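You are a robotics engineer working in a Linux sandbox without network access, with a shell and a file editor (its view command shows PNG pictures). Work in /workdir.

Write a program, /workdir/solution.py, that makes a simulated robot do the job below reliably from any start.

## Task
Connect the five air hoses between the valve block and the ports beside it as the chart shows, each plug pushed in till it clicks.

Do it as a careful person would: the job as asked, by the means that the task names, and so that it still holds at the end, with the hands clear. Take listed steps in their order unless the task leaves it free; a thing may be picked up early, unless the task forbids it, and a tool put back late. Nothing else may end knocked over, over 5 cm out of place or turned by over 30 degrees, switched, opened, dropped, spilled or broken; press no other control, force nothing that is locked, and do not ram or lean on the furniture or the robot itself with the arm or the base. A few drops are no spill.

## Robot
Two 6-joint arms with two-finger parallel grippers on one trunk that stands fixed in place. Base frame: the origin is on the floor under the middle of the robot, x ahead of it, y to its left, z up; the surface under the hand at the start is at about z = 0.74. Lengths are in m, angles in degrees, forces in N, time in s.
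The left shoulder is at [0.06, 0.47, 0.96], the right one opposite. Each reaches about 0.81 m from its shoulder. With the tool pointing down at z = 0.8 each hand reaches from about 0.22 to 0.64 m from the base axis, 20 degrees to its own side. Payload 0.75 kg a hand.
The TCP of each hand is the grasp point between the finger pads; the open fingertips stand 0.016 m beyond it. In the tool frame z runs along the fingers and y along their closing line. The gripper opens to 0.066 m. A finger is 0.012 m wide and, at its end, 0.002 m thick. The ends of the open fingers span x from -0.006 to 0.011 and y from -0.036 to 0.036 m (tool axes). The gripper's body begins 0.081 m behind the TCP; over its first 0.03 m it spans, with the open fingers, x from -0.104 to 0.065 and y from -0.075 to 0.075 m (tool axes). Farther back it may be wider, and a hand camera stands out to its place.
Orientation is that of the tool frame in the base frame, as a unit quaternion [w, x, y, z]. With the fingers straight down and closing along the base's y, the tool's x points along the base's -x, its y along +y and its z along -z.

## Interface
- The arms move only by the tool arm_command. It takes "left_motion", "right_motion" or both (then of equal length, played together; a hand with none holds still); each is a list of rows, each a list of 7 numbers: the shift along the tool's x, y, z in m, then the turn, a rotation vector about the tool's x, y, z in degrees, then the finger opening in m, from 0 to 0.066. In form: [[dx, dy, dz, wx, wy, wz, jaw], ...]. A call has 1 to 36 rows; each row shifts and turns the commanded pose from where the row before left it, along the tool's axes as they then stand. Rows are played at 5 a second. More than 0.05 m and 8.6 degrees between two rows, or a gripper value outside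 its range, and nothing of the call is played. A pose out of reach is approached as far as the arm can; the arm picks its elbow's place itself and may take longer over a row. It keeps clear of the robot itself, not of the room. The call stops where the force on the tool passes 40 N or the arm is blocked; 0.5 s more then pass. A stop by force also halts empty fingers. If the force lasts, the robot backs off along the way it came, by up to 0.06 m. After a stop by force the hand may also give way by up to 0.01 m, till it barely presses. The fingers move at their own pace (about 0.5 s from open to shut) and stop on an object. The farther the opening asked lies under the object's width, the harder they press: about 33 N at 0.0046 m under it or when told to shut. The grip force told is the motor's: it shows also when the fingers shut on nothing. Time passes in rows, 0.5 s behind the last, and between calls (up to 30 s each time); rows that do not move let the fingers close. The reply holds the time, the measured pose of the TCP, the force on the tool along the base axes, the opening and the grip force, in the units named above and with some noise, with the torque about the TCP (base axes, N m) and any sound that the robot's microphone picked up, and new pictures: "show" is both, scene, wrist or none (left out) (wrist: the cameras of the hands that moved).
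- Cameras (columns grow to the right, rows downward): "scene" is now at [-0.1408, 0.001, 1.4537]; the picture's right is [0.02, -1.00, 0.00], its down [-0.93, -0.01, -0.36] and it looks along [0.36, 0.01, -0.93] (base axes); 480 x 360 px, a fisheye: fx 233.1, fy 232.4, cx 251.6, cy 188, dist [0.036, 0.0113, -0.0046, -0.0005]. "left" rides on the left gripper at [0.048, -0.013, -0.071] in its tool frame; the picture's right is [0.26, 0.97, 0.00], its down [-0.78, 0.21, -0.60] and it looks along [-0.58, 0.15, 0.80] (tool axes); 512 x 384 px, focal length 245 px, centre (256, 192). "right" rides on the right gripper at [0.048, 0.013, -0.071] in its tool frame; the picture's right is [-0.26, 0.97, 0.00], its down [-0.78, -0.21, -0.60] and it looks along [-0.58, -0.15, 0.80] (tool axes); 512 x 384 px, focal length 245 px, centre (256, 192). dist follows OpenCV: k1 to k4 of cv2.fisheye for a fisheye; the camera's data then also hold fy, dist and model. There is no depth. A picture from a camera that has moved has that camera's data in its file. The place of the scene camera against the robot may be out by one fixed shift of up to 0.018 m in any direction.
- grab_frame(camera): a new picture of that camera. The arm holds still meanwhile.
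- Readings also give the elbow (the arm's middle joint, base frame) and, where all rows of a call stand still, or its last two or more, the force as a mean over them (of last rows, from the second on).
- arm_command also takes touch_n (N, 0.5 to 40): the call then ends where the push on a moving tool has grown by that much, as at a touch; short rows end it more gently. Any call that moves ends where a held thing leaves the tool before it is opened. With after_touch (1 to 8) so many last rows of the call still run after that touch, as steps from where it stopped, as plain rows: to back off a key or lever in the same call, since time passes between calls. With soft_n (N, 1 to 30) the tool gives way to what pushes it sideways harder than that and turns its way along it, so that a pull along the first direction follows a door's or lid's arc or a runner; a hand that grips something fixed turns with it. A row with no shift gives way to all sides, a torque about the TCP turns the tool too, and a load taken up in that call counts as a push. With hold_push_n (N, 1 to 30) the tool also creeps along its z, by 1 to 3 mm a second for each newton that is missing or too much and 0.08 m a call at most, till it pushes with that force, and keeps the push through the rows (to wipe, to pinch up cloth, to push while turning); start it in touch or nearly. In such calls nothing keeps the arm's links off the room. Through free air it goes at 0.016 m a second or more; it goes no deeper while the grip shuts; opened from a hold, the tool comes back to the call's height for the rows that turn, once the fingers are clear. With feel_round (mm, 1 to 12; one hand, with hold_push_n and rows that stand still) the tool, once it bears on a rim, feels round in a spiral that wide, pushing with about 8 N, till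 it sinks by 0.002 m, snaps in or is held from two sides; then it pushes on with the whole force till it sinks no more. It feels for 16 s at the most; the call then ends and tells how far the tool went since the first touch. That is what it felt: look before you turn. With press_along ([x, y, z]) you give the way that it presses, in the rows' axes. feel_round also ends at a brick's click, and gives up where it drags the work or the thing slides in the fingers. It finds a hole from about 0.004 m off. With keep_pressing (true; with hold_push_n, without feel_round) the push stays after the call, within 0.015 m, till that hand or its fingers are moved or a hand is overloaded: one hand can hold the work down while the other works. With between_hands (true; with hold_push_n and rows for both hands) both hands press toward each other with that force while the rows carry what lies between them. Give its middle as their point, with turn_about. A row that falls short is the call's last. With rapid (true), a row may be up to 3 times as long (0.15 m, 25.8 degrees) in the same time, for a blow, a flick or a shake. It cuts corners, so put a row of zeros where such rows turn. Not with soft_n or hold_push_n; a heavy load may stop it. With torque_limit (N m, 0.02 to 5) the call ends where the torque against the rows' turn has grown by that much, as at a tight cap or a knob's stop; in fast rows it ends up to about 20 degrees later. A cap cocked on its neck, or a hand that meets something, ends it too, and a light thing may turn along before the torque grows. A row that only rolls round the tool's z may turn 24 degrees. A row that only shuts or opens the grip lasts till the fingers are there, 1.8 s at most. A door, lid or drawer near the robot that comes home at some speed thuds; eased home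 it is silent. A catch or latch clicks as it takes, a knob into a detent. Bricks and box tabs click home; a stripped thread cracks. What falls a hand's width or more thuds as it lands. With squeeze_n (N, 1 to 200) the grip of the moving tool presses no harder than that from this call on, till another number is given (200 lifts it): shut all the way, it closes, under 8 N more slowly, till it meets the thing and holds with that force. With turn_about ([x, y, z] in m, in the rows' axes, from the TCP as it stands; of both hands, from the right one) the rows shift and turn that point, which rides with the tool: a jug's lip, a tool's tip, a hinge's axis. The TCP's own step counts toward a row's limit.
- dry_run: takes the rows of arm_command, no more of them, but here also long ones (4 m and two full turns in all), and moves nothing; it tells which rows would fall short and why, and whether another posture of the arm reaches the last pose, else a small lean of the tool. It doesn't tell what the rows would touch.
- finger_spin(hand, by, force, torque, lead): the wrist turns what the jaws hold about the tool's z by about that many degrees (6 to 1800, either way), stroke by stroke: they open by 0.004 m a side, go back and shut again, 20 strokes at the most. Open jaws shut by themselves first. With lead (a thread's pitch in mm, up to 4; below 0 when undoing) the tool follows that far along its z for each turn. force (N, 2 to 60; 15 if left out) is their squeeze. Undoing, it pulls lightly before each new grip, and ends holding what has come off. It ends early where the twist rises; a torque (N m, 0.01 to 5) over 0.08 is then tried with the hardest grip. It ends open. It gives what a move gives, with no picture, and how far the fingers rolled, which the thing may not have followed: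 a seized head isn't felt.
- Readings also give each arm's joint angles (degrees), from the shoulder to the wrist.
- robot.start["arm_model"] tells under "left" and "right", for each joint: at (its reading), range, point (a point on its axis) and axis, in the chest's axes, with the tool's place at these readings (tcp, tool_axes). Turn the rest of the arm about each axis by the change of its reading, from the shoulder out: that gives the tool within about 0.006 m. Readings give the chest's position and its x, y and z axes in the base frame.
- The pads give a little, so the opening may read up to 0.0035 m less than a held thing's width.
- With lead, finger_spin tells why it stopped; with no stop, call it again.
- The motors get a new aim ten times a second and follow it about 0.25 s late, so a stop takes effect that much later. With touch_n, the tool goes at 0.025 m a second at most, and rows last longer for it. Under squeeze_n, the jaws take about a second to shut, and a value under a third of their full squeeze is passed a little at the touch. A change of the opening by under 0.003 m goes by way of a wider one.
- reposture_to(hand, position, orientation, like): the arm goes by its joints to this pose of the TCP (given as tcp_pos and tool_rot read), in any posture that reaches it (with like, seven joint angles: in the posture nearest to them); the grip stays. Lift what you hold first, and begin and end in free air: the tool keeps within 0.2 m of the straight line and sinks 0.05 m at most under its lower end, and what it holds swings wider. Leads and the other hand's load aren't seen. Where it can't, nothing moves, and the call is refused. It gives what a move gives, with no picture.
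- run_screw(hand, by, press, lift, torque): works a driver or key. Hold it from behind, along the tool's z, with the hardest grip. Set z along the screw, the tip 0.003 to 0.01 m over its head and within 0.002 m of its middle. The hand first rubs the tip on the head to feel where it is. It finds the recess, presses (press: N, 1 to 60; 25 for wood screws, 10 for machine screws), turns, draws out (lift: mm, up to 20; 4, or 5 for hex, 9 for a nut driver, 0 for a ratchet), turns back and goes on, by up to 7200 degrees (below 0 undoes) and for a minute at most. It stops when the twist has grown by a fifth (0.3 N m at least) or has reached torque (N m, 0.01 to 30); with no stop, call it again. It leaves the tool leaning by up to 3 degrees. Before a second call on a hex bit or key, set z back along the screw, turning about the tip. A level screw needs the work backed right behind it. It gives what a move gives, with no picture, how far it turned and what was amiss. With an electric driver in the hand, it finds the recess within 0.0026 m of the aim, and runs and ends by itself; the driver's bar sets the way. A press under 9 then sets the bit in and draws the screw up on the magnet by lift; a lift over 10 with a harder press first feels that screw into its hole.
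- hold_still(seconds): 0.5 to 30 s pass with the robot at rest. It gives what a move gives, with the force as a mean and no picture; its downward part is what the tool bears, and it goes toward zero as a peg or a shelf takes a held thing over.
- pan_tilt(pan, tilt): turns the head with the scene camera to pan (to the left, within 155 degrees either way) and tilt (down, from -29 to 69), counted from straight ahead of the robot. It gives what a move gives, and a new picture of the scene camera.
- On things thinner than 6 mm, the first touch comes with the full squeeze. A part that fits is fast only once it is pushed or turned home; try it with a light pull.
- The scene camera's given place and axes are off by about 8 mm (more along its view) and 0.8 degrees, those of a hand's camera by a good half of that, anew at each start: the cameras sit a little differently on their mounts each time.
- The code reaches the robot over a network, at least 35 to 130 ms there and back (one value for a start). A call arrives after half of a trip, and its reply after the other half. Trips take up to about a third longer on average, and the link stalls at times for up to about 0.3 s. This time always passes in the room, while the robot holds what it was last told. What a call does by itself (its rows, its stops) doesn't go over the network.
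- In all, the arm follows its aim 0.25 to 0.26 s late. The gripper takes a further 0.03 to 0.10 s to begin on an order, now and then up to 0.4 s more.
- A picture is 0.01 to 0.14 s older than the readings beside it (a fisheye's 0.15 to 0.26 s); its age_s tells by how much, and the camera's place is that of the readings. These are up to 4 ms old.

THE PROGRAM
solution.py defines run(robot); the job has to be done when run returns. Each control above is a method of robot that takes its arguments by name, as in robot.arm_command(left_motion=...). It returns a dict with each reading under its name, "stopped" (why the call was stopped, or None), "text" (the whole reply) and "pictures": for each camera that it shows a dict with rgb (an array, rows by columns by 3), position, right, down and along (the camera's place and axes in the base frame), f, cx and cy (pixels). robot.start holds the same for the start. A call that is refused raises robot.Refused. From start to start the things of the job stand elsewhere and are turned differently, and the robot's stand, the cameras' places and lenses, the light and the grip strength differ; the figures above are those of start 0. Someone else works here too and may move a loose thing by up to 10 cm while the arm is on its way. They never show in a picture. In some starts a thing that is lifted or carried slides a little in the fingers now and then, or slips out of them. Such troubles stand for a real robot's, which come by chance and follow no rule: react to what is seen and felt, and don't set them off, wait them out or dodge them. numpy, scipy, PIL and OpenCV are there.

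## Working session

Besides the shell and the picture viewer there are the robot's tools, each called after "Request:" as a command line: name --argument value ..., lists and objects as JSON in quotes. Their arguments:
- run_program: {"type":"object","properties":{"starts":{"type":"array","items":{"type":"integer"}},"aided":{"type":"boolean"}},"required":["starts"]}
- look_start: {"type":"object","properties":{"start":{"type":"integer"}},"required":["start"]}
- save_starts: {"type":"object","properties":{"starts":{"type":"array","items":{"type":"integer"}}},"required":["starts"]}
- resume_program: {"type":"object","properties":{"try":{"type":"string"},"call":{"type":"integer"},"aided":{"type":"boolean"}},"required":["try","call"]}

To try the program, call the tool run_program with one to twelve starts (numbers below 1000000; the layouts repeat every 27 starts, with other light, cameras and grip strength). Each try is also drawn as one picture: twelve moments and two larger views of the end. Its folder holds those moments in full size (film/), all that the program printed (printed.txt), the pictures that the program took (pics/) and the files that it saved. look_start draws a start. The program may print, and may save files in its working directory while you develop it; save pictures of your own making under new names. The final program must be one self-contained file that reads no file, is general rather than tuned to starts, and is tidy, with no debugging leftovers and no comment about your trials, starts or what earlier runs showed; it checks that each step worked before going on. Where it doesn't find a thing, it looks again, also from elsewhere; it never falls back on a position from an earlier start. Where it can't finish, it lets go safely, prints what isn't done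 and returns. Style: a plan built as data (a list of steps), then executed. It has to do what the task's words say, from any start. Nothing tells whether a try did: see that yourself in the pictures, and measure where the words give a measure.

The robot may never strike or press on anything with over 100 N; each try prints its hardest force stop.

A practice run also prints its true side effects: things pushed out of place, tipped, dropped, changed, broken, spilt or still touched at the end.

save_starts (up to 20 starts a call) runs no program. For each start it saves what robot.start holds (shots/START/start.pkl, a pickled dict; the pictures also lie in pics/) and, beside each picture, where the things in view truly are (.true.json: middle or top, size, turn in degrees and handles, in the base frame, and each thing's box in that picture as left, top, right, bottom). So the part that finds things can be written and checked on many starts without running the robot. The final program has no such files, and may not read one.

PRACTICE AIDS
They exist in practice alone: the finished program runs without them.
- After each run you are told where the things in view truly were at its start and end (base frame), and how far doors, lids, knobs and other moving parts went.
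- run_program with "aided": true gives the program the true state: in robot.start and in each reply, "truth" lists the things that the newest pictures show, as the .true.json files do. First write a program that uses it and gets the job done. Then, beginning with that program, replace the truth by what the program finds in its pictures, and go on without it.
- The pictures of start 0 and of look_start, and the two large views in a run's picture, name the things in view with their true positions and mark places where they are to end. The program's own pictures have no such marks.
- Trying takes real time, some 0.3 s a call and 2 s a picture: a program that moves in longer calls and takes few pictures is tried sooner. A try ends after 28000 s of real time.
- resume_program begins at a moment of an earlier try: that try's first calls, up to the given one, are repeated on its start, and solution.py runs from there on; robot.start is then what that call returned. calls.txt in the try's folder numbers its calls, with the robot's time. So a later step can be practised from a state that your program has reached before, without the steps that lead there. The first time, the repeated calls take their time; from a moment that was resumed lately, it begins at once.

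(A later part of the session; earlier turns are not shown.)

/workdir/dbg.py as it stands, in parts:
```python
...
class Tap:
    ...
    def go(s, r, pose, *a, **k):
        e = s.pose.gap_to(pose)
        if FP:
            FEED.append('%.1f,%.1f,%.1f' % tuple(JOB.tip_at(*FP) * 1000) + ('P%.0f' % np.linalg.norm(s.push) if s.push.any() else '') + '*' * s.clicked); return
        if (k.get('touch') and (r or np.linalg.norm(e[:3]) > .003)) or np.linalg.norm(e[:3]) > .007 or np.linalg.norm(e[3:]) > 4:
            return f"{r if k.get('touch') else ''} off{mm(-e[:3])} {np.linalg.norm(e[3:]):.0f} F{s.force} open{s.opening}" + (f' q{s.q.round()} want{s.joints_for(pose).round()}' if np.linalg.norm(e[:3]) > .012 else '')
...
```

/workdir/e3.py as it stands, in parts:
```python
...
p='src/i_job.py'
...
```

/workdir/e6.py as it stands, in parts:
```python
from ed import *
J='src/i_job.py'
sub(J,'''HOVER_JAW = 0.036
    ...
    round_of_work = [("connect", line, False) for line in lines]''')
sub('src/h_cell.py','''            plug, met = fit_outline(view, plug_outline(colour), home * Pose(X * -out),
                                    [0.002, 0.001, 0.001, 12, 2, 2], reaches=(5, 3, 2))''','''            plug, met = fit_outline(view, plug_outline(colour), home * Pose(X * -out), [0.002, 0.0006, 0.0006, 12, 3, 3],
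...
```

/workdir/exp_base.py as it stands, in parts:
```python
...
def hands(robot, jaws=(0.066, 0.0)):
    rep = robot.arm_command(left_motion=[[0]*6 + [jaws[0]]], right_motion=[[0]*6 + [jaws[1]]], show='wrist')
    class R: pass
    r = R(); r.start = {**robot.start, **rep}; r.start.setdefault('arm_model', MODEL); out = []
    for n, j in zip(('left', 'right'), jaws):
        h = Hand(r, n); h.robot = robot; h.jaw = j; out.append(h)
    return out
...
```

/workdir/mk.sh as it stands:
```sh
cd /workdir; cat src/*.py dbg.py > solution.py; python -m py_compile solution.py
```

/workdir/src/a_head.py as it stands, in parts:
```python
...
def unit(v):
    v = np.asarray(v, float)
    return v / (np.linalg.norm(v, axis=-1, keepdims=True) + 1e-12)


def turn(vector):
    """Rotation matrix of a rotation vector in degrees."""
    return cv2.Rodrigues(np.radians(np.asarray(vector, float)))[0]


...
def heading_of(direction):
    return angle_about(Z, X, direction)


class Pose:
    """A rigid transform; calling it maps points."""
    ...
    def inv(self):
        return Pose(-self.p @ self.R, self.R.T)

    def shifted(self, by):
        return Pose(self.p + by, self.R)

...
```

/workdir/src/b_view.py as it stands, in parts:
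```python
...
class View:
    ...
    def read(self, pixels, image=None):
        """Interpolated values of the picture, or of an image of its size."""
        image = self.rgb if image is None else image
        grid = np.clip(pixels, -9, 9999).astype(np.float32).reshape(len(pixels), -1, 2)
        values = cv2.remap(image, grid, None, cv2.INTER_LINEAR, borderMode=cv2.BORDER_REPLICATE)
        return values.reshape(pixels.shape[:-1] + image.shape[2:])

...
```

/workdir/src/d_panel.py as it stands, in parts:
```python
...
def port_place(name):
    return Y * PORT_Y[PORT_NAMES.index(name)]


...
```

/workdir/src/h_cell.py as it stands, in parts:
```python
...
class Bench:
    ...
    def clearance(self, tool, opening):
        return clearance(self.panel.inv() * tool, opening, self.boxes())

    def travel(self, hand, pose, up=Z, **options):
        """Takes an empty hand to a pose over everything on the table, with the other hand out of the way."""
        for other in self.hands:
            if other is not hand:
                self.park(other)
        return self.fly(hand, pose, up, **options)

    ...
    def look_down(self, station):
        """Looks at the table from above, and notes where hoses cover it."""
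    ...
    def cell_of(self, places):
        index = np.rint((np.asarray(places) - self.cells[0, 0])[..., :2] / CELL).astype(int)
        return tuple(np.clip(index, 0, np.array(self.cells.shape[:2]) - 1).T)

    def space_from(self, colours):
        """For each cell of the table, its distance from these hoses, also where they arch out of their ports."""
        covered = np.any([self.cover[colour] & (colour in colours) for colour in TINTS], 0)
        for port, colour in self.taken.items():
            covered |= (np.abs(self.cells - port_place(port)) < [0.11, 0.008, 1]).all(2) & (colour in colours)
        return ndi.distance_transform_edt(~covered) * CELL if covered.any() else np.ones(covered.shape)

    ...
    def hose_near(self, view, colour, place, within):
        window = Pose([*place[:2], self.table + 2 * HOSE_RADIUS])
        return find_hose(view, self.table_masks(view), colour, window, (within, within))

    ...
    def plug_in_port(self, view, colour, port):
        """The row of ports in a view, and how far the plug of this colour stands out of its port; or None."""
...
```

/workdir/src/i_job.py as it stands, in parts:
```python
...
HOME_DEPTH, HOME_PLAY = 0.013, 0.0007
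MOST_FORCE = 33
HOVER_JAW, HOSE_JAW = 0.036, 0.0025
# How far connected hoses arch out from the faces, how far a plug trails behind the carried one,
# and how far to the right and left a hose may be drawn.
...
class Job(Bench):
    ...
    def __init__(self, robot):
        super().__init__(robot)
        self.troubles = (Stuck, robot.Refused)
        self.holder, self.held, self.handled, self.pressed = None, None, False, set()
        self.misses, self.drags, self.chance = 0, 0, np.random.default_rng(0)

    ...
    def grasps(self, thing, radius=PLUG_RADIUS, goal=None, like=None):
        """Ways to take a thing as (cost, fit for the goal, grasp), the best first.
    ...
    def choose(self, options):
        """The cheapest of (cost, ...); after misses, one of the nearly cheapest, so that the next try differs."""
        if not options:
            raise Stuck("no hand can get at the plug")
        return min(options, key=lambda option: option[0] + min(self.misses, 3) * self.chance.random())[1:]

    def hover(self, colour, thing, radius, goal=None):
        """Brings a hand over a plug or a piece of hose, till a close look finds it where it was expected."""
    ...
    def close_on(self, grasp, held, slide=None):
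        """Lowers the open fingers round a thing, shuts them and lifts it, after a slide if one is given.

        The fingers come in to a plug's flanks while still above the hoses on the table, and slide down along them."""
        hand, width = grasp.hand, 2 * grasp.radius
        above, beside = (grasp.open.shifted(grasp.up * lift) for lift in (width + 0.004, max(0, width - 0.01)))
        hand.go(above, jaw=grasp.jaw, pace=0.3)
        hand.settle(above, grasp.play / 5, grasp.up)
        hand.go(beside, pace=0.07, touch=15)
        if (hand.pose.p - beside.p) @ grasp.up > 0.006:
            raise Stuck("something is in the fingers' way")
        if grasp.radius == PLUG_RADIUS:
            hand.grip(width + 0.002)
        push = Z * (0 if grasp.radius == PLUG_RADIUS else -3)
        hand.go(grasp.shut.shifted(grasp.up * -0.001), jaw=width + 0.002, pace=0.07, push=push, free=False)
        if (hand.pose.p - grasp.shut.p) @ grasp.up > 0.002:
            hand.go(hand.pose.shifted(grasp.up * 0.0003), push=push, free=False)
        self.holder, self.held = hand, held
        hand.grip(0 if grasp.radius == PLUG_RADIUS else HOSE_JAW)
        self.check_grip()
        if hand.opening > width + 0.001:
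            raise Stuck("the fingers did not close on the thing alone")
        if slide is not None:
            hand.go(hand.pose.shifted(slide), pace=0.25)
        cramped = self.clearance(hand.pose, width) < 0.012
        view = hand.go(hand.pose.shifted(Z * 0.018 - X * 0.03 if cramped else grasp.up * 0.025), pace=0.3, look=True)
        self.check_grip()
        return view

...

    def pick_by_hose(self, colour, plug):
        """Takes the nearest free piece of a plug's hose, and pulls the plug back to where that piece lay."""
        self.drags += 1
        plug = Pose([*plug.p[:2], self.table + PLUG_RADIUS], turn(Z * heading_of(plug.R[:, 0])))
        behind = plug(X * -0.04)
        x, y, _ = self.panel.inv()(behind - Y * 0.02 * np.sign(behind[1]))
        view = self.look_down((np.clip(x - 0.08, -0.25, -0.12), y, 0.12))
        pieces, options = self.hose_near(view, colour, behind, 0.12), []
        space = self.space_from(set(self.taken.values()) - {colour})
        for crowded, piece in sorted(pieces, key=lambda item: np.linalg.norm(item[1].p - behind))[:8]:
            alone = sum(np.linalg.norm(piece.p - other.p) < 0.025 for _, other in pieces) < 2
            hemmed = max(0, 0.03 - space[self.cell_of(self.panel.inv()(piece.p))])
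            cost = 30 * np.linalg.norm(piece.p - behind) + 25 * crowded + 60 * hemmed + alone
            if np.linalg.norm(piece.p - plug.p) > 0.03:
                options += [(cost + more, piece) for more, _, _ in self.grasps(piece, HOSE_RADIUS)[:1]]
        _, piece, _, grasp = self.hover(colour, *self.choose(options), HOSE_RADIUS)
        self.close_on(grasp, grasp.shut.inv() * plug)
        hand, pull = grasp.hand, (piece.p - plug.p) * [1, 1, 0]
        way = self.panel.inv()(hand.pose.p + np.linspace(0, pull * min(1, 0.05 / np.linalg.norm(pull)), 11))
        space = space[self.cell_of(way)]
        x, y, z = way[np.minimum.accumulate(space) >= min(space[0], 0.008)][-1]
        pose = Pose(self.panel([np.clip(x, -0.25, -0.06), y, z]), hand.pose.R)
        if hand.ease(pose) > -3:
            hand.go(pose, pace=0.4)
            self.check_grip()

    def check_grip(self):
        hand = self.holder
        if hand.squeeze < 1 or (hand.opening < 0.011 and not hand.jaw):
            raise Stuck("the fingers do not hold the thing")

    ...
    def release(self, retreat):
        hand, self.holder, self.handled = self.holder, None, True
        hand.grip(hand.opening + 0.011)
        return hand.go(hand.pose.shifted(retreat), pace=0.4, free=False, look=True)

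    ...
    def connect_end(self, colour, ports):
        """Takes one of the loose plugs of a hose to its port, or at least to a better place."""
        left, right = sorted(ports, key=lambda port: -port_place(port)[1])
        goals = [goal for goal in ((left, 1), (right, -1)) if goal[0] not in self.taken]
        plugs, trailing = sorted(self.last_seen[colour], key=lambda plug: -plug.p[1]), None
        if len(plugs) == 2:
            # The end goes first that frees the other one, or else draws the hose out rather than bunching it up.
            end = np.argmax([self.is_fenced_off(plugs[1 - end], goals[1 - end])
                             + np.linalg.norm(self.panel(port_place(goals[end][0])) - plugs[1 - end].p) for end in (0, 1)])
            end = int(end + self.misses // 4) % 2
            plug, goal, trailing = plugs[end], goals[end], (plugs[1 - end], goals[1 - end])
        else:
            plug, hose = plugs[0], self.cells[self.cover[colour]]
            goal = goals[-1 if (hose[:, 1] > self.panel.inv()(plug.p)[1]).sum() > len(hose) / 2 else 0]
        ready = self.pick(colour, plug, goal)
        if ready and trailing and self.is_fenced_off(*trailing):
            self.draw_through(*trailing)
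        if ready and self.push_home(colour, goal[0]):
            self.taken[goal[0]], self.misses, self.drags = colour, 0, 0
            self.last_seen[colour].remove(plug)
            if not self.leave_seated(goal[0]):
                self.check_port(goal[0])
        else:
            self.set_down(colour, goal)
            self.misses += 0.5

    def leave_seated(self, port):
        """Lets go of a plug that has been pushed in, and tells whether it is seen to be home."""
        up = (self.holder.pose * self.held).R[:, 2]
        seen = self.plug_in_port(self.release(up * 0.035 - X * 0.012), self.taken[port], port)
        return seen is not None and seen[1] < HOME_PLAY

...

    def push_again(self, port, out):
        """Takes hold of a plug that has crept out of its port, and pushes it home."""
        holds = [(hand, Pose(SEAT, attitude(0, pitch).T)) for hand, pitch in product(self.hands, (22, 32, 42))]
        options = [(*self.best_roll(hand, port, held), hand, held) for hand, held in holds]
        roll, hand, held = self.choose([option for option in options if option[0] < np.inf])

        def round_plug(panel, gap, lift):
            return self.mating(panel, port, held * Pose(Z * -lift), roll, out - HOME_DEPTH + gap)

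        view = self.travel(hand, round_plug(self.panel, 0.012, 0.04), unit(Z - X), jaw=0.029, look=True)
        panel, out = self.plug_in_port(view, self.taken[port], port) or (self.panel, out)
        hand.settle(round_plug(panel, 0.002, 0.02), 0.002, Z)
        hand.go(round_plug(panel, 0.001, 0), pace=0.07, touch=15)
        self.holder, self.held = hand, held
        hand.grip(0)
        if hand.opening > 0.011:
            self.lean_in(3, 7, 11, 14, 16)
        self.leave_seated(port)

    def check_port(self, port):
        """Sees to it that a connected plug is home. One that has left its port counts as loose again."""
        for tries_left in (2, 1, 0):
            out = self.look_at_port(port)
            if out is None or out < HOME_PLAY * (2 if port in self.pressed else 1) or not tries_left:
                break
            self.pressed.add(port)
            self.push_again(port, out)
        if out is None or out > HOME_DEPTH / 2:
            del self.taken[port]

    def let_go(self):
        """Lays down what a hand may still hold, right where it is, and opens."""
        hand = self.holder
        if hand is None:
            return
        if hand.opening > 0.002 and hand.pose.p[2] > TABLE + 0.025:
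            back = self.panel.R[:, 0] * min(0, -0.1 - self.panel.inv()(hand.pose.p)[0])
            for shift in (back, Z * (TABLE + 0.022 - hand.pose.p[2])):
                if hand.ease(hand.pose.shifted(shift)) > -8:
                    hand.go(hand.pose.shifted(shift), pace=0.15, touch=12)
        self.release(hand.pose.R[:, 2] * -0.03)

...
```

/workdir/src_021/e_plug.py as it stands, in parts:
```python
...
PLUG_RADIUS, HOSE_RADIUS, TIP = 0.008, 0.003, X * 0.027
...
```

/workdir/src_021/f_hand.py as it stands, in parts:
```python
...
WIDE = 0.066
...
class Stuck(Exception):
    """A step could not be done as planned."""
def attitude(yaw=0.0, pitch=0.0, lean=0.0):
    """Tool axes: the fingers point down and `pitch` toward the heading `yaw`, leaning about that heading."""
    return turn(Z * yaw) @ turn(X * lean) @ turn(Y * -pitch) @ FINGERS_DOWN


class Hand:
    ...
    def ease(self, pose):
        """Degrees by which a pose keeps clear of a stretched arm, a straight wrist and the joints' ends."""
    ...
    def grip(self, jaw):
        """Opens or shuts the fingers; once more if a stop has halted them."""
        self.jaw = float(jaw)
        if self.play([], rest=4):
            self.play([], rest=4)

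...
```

```bash
cd /workdir && cat src/e_plug.py src/g_room.py
```

```text
# ---------------------------------------------------------------- plugs
# A plug's frame sits in the middle of its coloured body: x toward the nose, z out of a flat.

TINTS = {"white": np.array([0.1, 0.3, 0.6]), "blue": np.array([-0.9, 0.1, 0.8]), "red": np.array([1.0, -0.8, -0.2]),
         "yellow": np.array([0.45, 0.65, -1.0]), "green": np.array([-0.7, 1.0, -0.3])}
# Profiles as (x, radius); the body has eight flats, its radius is that of their corners.
PROFILE = np.array([[-0.0138, 0.0076], [-0.0115, 0.00866], [0.0120, 0.00866], [0.0140, 0.0068],
                    [-0.0228, 0.0034], [-0.0185, 0.0051], [-0.0138, 0.0051],
                    [0.0140, 0.0036], [0.0258, 0.0036], [0.0270, 0.0025]])
BODY, TAIL, NOSE = PROFILE[:4], PROFILE[4:7], PROFILE[7:]
PLUG_RADIUS, HOSE_RADIUS, TIP = 0.008, 0.003, X * 0.027
# Chroma of the table top: red over green, and yellow over blue.
WOOD = np.array([0.13, 0.25])
PLAN_STEP = 0.0015


def lathe(profile, corners):
    angle = (np.arange(corners) + 0.5) * 2 * np.pi / corners
    return np.array([[x, r * np.cos(a), r * np.sin(a)] for x, r in profile for a in angle])


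def hull_of(view, pose, points):
    """Those points that make the silhouette of a convex body, clockwise in the picture."""
    pixels = view.project(pose(points)).astype(np.float32)
    return points[cv2.convexHull(pixels, returnPoints=False)[:, 0]]


def plug_outline(colour, held=False, seated=False):
    """Edges of a plug; a seated one hides its nose in the port."""
    def outline(view, pose):
        eye, tint = pose.inv()(view.pose.p), TINTS[colour]
        hulls = [hull_of(view, pose, lathe(*part)) for part in ((BODY, 8), (TAIL, 20), (NOSE, 16))]
        shapes = [view.project(pose(hull)).astype(np.float32) for hull in hulls]
        nearness = [0, 1 if eye[0] < BODY[0, 0] else -1, 1 if eye[0] > BODY[-1, 0] else -1]
        parts = []
        for part, hull in enumerate(hulls[:2] if seated else hulls):
            points, normals, tints = edge_samples(view, pose, ring_edges(hull, ANY if part else tint), 2)
            pixels = view.project(pose(points))
            depth = np.array([[cv2.pointPolygonTest(shape, tuple(pixel), True) for pixel in pixels] for shape in shapes])
            seen = view.shows(pixels) | (held & (points[:, 1] * np.sign(eye[1]) < 0.005))
            for other in range(3):
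                if nearness[other] > nearness[part]:
                    seen &= depth[other] < -1
            if part and colour != "white":
                tints[depth[0] > 0] = -tint
            parts.append((points[seen], normals[seen], tints[seen]))
        return [np.concatenate(column) for column in zip(*parts)]
    return outline


def silhouette(view, pose, points):
    return np.rint(np.clip(view.project(pose(hull_of(view, pose, points))), -2e4, 2e4)).astype(np.int32)


def hide(view, pose, points, margin=2):
    """Marks the silhouette of a convex body as hiding what lies behind it."""
    points = points[view.pose.inv()(pose(points))[:, 2] > 0.01]
    if len(points) > 2:
        shape = silhouette(view, pose, points)
        cv2.fillConvexPoly(view.hidden, shape, 1)
        cv2.polylines(view.hidden, [shape], True, 1, 2 * margin)


def colour_masks(view):
    """For each hose colour, the pixels that show it. The table top serves as the colour reference."""
    log = np.log(view.rgb + 8)
    shade = np.dstack([log[..., 0] - log[..., 1], log[..., :2].mean(2) - log[..., 2], log.mean(2)])
    wood = (np.abs(shade[..., :2] - WOOD) < [0.1, 0.15]).all(2) & (shade[..., 2] > 4) & (view.hidden == 0)
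    shade -= np.median(shade[wood], 0) if wood.sum() > 2000 else np.r_[WOOD, 4.7]
    nearby = cv2.blur(shade[..., 2] * wood, (61, 61)) / (cv2.blur(wood.astype(np.float32), (61, 61)) + 0.02)
    red, yellow, light = shade[..., 0], shade[..., 1], shade[..., 2] - nearby
    masks = {"red": (red > 0.27) & (yellow < 0.7 * red),
             "green": (red < -0.3) & (yellow > 0.5 * red - 0.03),
             "blue": (yellow < -0.45) & (red < -0.1),
             "yellow": (yellow > 0.24 - 0.25 * np.clip(light, 0, 0.6)) & (np.abs(red + 0.04) < 0.18),
             "white": (light > 0.15) & (np.abs(yellow + 0.26) < 0.16) & (np.abs(red + 0.14) < 0.12)}
    return {colour: mask.astype(np.float32) for colour, mask in masks.items()}


def colour_share(view, mask, points):
    """The share of the visible points that show a colour; a half where too few are visible."""
    pixels = view.project(points)
    seen = view.shows(pixels)
    return float(view.read(pixels[seen], mask).mean()) if seen.sum() > 2 else 0.5


def body_share(view, mask, plug):
    return colour_share(view, mask, plug(lattice((0.008, 0.002), (0.004, 0.002), (0, 1)) + [0.002, 0, 0.006]))


def rim_share(view, mask, plug):
    return colour_share(view, mask, plug(lattice((0.012, 0.003), (0.014, 0.028), (0, 1))))


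def crowding(view, masks, colours, thing, height=0.0):
    """The share of the span of the open fingers round a thing, up to a height over it, that hoses take up."""
    span = lattice((0.009, 0.002), (0.015, 0.001), (height / 2, 0.006)) + [0.002, 0, height / 2]
    return sum(colour_share(view, masks[colour], level(thing)(span)) for colour in colours)


def bare_share(view, colour, plug):
    """The share of a plug's body that no other hose covers. Hides the plug's metal parts in the view."""
    masks, body = view.masks or colour_masks(view), np.zeros_like(view.hidden)
    cv2.fillConvexPoly(body, silhouette(view, plug, lathe(BODY * [1, 0.88], 8)), 1)
    hide(view, plug, lathe(np.r_[TAIL, [[-0.035, 0.005]]], 8))
    hide(view, plug, lathe(NOSE, 8))
    body = (body > 0) & (view.hidden == 0)
    if body.sum() < 50:
        return 1.0
    if colour == "white":
        return 1 - sum(mask[body].mean() for other, mask in masks.items() if other != colour)
    return masks[colour][body].mean()


def hose_share(view, mask, plug):
    run = np.arange(0.004, 0.02, 0.002)[:, None]
    return max(colour_share(view, mask, plug(X * TAIL[0, 0] + run * [-1, bend, -0.1]))
               for bend in np.arange(-0.45, 0.5, 0.15))


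def plan_of(view, mask, window, half):
    """A mask as it would be seen from straight above a window of the table, and the places of its cells."""
    x, y = np.mgrid[-half[0]:half[0]:PLAN_STEP, -half[1]:half[1]:PLAN_STEP]
    places = window(np.dstack([x, y, 0 * x]))
    pixels = view.project(places)
    return view.read(pixels, mask) * view.shows(pixels), places


def plug_shape(along, across):
    """Weights that answer to a plug's body with its hose behind it."""
    outside = np.maximum(np.abs(along) - 0.013, across - PLUG_RADIUS)
    body, rim = outside < 0, (outside > 0.003) & (outside < 0.008)
    hose = (np.abs(along + 0.031) < 0.007) & (across < HOSE_RADIUS)
    return body / body.sum() - rim / rim.sum() + 0.15 * hose / hose.sum()


def hose_shape(along, across):
    """Weights that answer to a straight piece of hose."""
    core = (np.abs(along) < 0.012) * np.maximum(0, 1 - (across / HOSE_RADIUS) ** 2)
    flanks = (np.abs(along) < 0.012) & (across > 0.005) & (across < 0.009)
    return core / core.sum() - 1.5 * flanks / flanks.sum()


def matches(plan, places, shape, least, count):
    """Places and headings at which a shape fits the plan, the best first."""
    x, y = np.mgrid[-26:27, -26:27] * PLAN_STEP
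    headings, answers = np.arange(0, 360, 15), []
    for heading in headings:
        along, across, _ = np.moveaxis(np.dstack([x, y, 0 * x]) @ turn(Z * heading), 2, 0)
        answers.append(cv2.filter2D(plan, -1, shape(along, np.abs(across)), borderType=cv2.BORDER_CONSTANT))
    best, which = np.max(answers, 0), np.argmax(answers, 0)
    for _ in range(count):
        at = np.unravel_index(best.argmax(), best.shape)
        if best[at] < least:
            break
        best[np.linalg.norm(places - places[at], axis=2) < 0.016] = 0
        yield places[at], headings[which[at]]


def find_plugs(view, mask, colour, window, half, raised=False):
    """Plugs of one colour that lie in a window of the table, as (quality, pose)."""
    outline, shifts, found = plug_outline(colour), lattice((0.004, 0.001), (0.004, 0.001), (0, 1)), []
    spread = [0.005, 0.005, 0.005, 15, 10, 8] if raised else [0.005, 0.005, 0.002, 4, 3, 8]
    for place, lie in matches(*plan_of(view, mask, window, half), plug_shape, 0.4, 4):
        fits = []
        for heading in (lie, lie + 180):
            poses = [Pose(place, window.R @ turn(Z * (heading + more))) for more in range(-24, 25, 8)]
            scores = np.array([shift_scores(view, outline, pose, shifts) for pose in poses])
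            which, shift = np.unravel_index(scores.argmax(), scores.shape)
            plug, met = fit_outline(view, outline, poses[which].shifted(shifts[shift]), spread, reaches=(4, 3, 2))
            fits.append((met + 0.2 * hose_share(view, mask, plug) - 0.5 * rim_share(view, mask, plug), plug))
        quality, plug = max(fits, key=lambda fit: fit[0])
        if quality > 0.55 and body_share(view, mask, plug) > 0.45:
            found.append((quality, plug))
    return found


def find_hose(view, masks, colour, window, half):
    """Pieces of one hose in a window of the table, as (crowding by the other hoses, pose)."""
    pieces = [Pose(place, window.R @ turn(Z * heading))
              for place, heading in matches(*plan_of(view, masks[colour], window, half), hose_shape, 0.5, 24)]
    return [(crowding(view, masks, set(TINTS) - {colour}, piece), piece) for piece in pieces]


def track_held(view, colour, expected, within):
    """Where a plug sits between the fingers (tool frame), and how much of its outline is met."""
    outline, spread = plug_outline(colour, held=True), [0.003, 0.0004, 0.003, 3, 6, 1]
    along, side = unit(expected.R[:, 0] * [1, 0, 1]), Y * np.sign(expected.R[1, 1])
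    centred = view.tool * Pose(expected.p * [1, 0, 1], np.c_[along, side, np.cross(along, side)])
    shifts = lattice((within, within / 8), (0, 1), (within, within / 8)) @ centred.R.T
    fits = [fit_outline(view, outline, centred, spread, reaches=(3, 2, 2))]
    for tilt in (0, -8, 8, -16, 16, -28, 28):
        pose = centred * Pose(R=turn(Y * tilt))
        scores = shift_scores(view, outline, pose, shifts)
        for _ in range(2):
            shift = shifts[scores.argmax()]
            scores[np.linalg.norm(shifts - shift, axis=1) < 0.003] = -1
            fits.append(fit_outline(view, outline, pose.shifted(shift), spread, reaches=(4, 3, 2)))
        if max(met for _, met in fits) > 0.65:
            break
    plug, met = max(fits, key=lambda fit: fit[1] - np.linalg.norm(centred.gap_to(fit[0]) * ([10] * 3 + [0.002] * 3)))
    return view.tool.inv() * plug, met


# ---------------------------------------------------------------- room for the gripper

# Boxes (low corner, high corner) in the frame of the row of ports: the blocks, and what stands on them.
FIXTURE = [([0, y - half, -PORT_HEIGHT], [0.05, y + half, FACE_HIGH])
           for y, half in ((0.22, 0.065), (0, 0.115), (-0.175, 0.02), (-0.24, 0.02), (-0.305, 0.02))]
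FIXTURE += [([0.01, -0.105, FACE_HIGH], [0.05, 0.105, 0.088]), ([0.008, -0.32, FACE_HIGH], [0.04, -0.16, 0.095]),
            ([0.012, 0.285, -0.012], [0.04, 0.325, 0.014])]
# Where a plug's middle is held, in the tool frame.
SEAT = np.array([0.003, 0.0, 0.008])
# Sections through a finger: z, least x, most x, thickness.
FINGER_SECTIONS = np.array([[0.0156, -0.0026, 0.0078, 0.002], [-0.002, -0.009, 0.011, 0.010], [-0.02, -0.016, 0.0142, 0.018],
                            [-0.032, -0.02, 0.019, 0.023], [-0.043, -0.022, 0.0235, 0.027], [-0.06, -0.026, 0.0235, 0.03]])
GRIPPER_BODY = np.r_[lattice((0.035, 0.0175), (0.075, 0.025), (0.015, 0.015)) + [0, 0, -0.096],
                     lattice((0.084, 0.021), (0.025, 0.025), (0.015, 0.015)) + [-0.02, 0, -0.096]]


def finger_hull(opening):
    """Points on the edges and backs of both fingers; the first four are the corners of their tips."""
    return np.array([[x, side * (opening / 2 + y), z] for z, low, high, thick in FINGER_SECTIONS
                     for x, y in ((low, thick), (high, thick), ((low + high) / 2, thick), (low, 0)) for side in (1, -1)])


def seated_box(port):
    return port_place(port) - [0.04, PLUG_RADIUS, PLUG_RADIUS], port_place(port) + [0, PLUG_RADIUS, PLUG_RADIUS]


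def clearance(tool, opening, boxes):
    """The least gap between the gripper and the boxes; the body is given a wider berth than the fingers."""
    low, high = np.array(boxes, float).transpose(1, 0, 2)
    gaps = []
    for points, berth in ((finger_hull(opening), 0), (GRIPPER_BODY, 0.003)):
        points = tool(points)[:, None]
        out = np.maximum(low - points, points - high)
        gaps.append((np.linalg.norm(np.maximum(out, 0), axis=2) + np.minimum(out.max(2), 0)).min() - berth)
    return min(gaps)


def level(plug):
    """The plug's pose without its roll."""
    nose = plug.R[:, 0]
    side = unit(np.cross(Z, nose))
    return Pose(plug.p, np.c_[nose, side, np.cross(nose, side)])


class Grasp:
    """One way for a hand to take hold of a plug, or a piece of hose, that lies on the table."""

    def __init__(self, hand, thing, radius, table, flip, pitch, lean, play):
        self.hand, self.radius, self.flip, self.pitch, self.lean = hand, radius, flip, pitch, lean
        self.play, self.jaw = play, 2 * radius + play
        thing = level(thing)
        R = thing.R @ attitude(flip, pitch, lean)
        self.up = thing.R @ attitude(flip, 0, lean) @ -Z
        self.held = Pose(SEAT, attitude(flip, pitch).T)
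        tool, floor = Pose(thing.p - R @ SEAT, R), min(thing.p[2] - PLUG_RADIUS, table + 0.001) - 0.0005
        lifts = (max(0, floor - tool(finger_hull(opening))[:, 2].min()) for opening in (self.jaw, 2 * radius))
        self.open, self.shut = (tool.shifted(self.up * lift / self.up[2]) for lift in lifts)
        self.above = self.open.shifted(self.up * 0.045)
```

```bash
cd /workdir && cp -r src src_024 && python - <<'E'
def sub(f,a,b):
    s=open(f).read(); assert s.count(a)==1,(s.count(a),a); open(f,'w').write(s.replace(a,b))
J='src/i_job.py'
s=open(J).read()
a=s.index('    def pick_by_hose'); b=s.index('    def check_grip')
s=s[:a]+'''    def free_pull(self, space, plug, piece):
        """The shift that pulls a piece of hose away from its plug, as far as the fingers meet no connected hose."""
        pull = (piece.p - plug.p) * [1, 1, 0]
        shifts = np.linspace(0, unit(pull) * PULL, 11)
        room = space[self.cell_of(self.panel.inv()(piece.p + shifts))]
        return shifts[np.minimum.accumulate(room) >= min(room[0], 0.008)][-1] * (room[0] > 0)

    def pick_by_hose(self, colour, plug):
        """Takes a free piece of hose near a plug, and pulls the plug back by it."""
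        self.drags += 1
        plug = Pose([*plug.p[:2], self.table + PLUG_RADIUS], turn(Z * heading_of(plug.R[:, 0])))
        behind = plug(X * -0.04)
        x, y, _ = self.panel.inv()(behind - Y * 0.02 * np.sign(behind[1]))
        view = self.look_down((np.clip(x - 0.08, -0.25, -0.12), y, 0.12))
        pieces, options = self.hose_near(view, colour, behind, 0.14), []
        space = self.space_from(set(self.taken.values()) - {colour})
        for crowded, piece in sorted(pieces, key=lambda item: np.linalg.norm(item[1].p - behind))[:10]:
            alone = sum(np.linalg.norm(piece.p - other.p) < 0.025 for _, other in pieces) < 2
            hemmed = max(0, 0.03 - space[self.cell_of(self.panel.inv()(piece.p))])
            hemmed += PULL - np.linalg.norm(self.free_pull(space, plug, piece))
            cost = 30 * np.linalg.norm(piece.p - behind) + 25 * crowded + 60 * hemmed + alone
            if np.linalg.norm(piece.p - plug.p) > 0.03:
                options += [(cost + more, piece) for more, _, _ in self.grasps(piece, HOSE_RADIUS)[:1]]
        _, piece, _, grasp = self.hover(colour, *self.choose(options), HOSE_RADIUS)
        self.close_on(grasp, grasp.shut.inv() * plug)
        hand = grasp.hand
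        x, y, z = self.panel.inv()(hand.pose.p + self.free_pull(space, plug, piece))
        pose = Pose(self.panel([np.clip(x, -0.25, -0.06), y, z]), hand.pose.R)
        if hand.ease(pose) > -3:
            hand.go(pose, pace=0.4)
            self.check_grip()

'''+s[b:]
a=s.index('    def leave_seated'); b=s.index('    def push_again')
s=s[:a]+'''    def leave_seated(self):
        self.release((self.holder.pose * self.held).R[:, 2] * 0.035 - X * 0.012)

    def look_at_port(self, port, limit):
        """Looks steeply down on a connected port, from more sides where its plug seems to stand out near the limit.

        Tells how far it stands out, or None if it is not there."""
        place, outs = self.panel(port_place(port) + Z * 0.05), []
        hand = self.hands[int(place[1] < 0)]
        for yaw in np.multiply((-5, -18, 8), hand.side):
            poses = (Pose(place - turn(Z * yaw) @ X * (0.026 + 0.0005 * (pitch + abs(yaw))), attitude(yaw, pitch))
                     for pitch in range(0, 40, 5))
            pose = next((pose for pose in poses if hand.ease(pose) > 0 and self.clearance(pose, WIDE) > 0.006), None)
            if pose:
                seen = self.plug_in_port(self.travel(hand, pose, jaw=WIDE, look=True), self.taken[port], port)
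                outs += [seen[1]] if seen else []
            if outs and np.mean(outs) < limit - HOME_PLAY / 3:
                break
        return np.median(outs) if outs else None

'''+s[b:]
a=s.index('    def check_port('); b=s.index('    def let_go')
s=s[:a]+'''    def check_port(self, port):
        """Sees to it that a connected plug is home. One that has left its port counts as loose again.

        How it looks right after a push is the mark by which it is judged later on."""
        limit = self.marks.get(port, 0) + HOME_PLAY
        for tries_left in (2, 1, 0):
            out = self.look_at_port(port, limit)
            if out is None or out < limit or not tries_left:
                break
            self.marks.pop(port, None)
            self.push_again(port, max(out, 0))
            limit = 2 * HOME_PLAY
        if out is None or out > HOME_DEPTH / 2:
            del self.taken[port]
            self.marks.pop(port, None)
        else:
            self.marks.setdefault(port, np.clip(out, -2 * HOME_PLAY, HOME_PLAY))

'''+s[b:]
open(J,'w').write(s)
sub(J,"""            if not self.leave_seated(goal[0]):
                self.check_port(goal[0])
""","""            self.leave_seated()
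            self.check_port(goal[0])
""")
sub(J,"        self.leave_seated(port)\n","        self.leave_seated()\n")
sub(J,"self.handled, self.pressed = None, None, False, set()","self.handled, self.marks = None, None, False, {}")
sub(J,"        return hand.go(hand.pose.shifted(retreat), pace=0.4, free=False, look=True)","        hand.go(hand.pose.shifted(retreat), pace=0.4, free=False)")
sub(J,"HOVER_JAW, HOSE_JAW = 0.036, 0.0025\n","HOVER_JAW, HOSE_JAW, PULL = 0.036, 0.0025, 0.05\n")
sub(J,"""        if (hand.pose.p - beside.p) @ grasp.up > 0.006:
            raise Stuck("something is in the fingers' way")
        if grasp.radius == PLUG_RADIUS:
            hand.grip(width + 0.002)
        push = Z * (0 if grasp.radius == PLUG_RADIUS else -3)
        hand.go(grasp.shut.shifted(grasp.up * -0.001), jaw=width + 0.002, pace=0.07, push=push, free=False)
        if (hand.pose.p - grasp.shut.p) @ grasp.up > 0.002:
""","""        short = (hand.pose.p - beside.p) @ grasp.up
        if short > 0.006:
            raise Stuck("something is in the fingers' way")
        if grasp.radius == PLUG_RADIUS:
            hand.grip(width + 0.002)
            push, lift = Z * 0, -0.001
        else:
            push, lift = Z * -3, max(short, 0) - 0.001
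        hand.go(grasp.shut.shifted(grasp.up * lift), jaw=width + 0.002, pace=0.07, push=push, free=False)
        if (hand.pose.p - grasp.shut.p) @ grasp.up > 0.002:
""")
sub('src/h_cell.py',"[0.11, 0.008, 1]","[0.14, 0.008, 1]")
E
sh mk.sh; cat t_fin2.py; cat t_drag.py
```

```text
from t_v import *
for d in sorted(glob.glob('runs/'+sys.argv[1]+'*')):
    d=d[5:]; V=[v for v in views(d,['seated']) if v.opening>.05]; o=[]
    for v in V:
        p=v.panel(port_place(v.port))
        T=[t for t in v.truth or [] if t['name']==v.colour+' hose plug' and np.linalg.norm(t['centre']-p)<.035]
        tr='%.0f'%abs(((T[0]['centre'][0]-0.499+.025)%.05-.025)*1000) if T else '?'
        o.append(f"{v.port[:2]}:{'None' if v.ok is None else round(v.ok*1e3,1)}"+('' if tr=='0' else '/'+tr))
    print(d[4:],*o)
from t_v import *
import re
for d in sorted(glob.glob('runs/'+sys.argv[1]+'*')):
    d=d[5:]; L=load(d); T=open(f'runs/{d}/out.txt').read().split('\n'); o=[]
    for j,l in enumerate(T):
        if 'spot_hose' in l and 'G(' in T[j+1]:
            c=int(l.split()[0]); g=re.search(r'G\((\w) f\d+ (p\S+ l\S+)',T[j+1]); h={'l':'left','r':'right'}[g[1]]; i=c+1
            jaw=lambda i:(L[i][1].get(h+'_motion') or [[9]*7])[-1][6]
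            while i<c+14 and not (jaw(i)<.004 or L[i][2].get('pictures')): i+=1
            if jaw(i)>.004: o.append('-'); continue
            k=i
            while jaw(k)<.004 or jaw(k)==9: k+=1
            r=lambda i,n:L[i][2][h+'_'+n]
            ok=r(k-1,'grasp_force')>1.5
            o.append(f"{'' if ok else 'X'}{c} {g[2]} Fz{r(i-2,'contact_force')[2]:.0f},{r(i-1,'contact_force')[2]:.0f},{r(i,'contact_force')[2]:.0f} o"+'/'.join(f"{r(n,'opening')*1e3:.1f}" for n in range(i,min(k,i+3 if not ok else i+1)))+f" F{r(i,'grasp_force'):.0f}")
    print(d[9:],' | '.join(o))
```

```bash
cd /workdir && sh mk.sh && python -m py_compile solution.py && grep -c "free_pull\|self.marks" solution.py && grep -n "pressed" src/*.py; cat fake.py | head -30
```

```text
8
# kinematic stand-in for smoke tests of the planners
import runpy,pickle,time,numpy as np
G=runpy.run_path('/workdir/solution.py'); globals().update({k:v for k,v in G.items() if k[0]!='_'})
class R: start=pickle.load(open('/workdir/shots/4/start.pkl','rb')); Refused=KeyError
job=Job(R); G['short'].__globals__['JOB']=job
if __name__=='__main__':
  for off in ((0,0),(.05,-.15),(0,.1)):
    job.panel=Pose([.511+off[0],-.02+off[1],.785]); print(off)
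    for port in (): print('  ',port,[[short(job.best_roll(h,port,Pose(SEAT,attitude(0,p).T))) for p in (22,32,42)] for h in job.hands])
    for x,y,hd,goal in ((-.015,.08,82,('1',1)),(-.013,.31,90,None),(-.02,-.1,-90,None),(-.24,.3,90,('4',1)),(-.1,-.15,-90,('2',-1)),(-.12,-.35,-90,('SUCK',-1))):
        t=time.time(); o=job.grasps(job.panel*Pose([x,y,-.037],turn(Z*hd)),goal=goal); print('  ',x,y,goal,short(o[:1]),short(job.grasps(job.panel*Pose([x,y-.04,-.039],turn(Z*hd)),.003)[:1]),round(time.time()-t,1))
```

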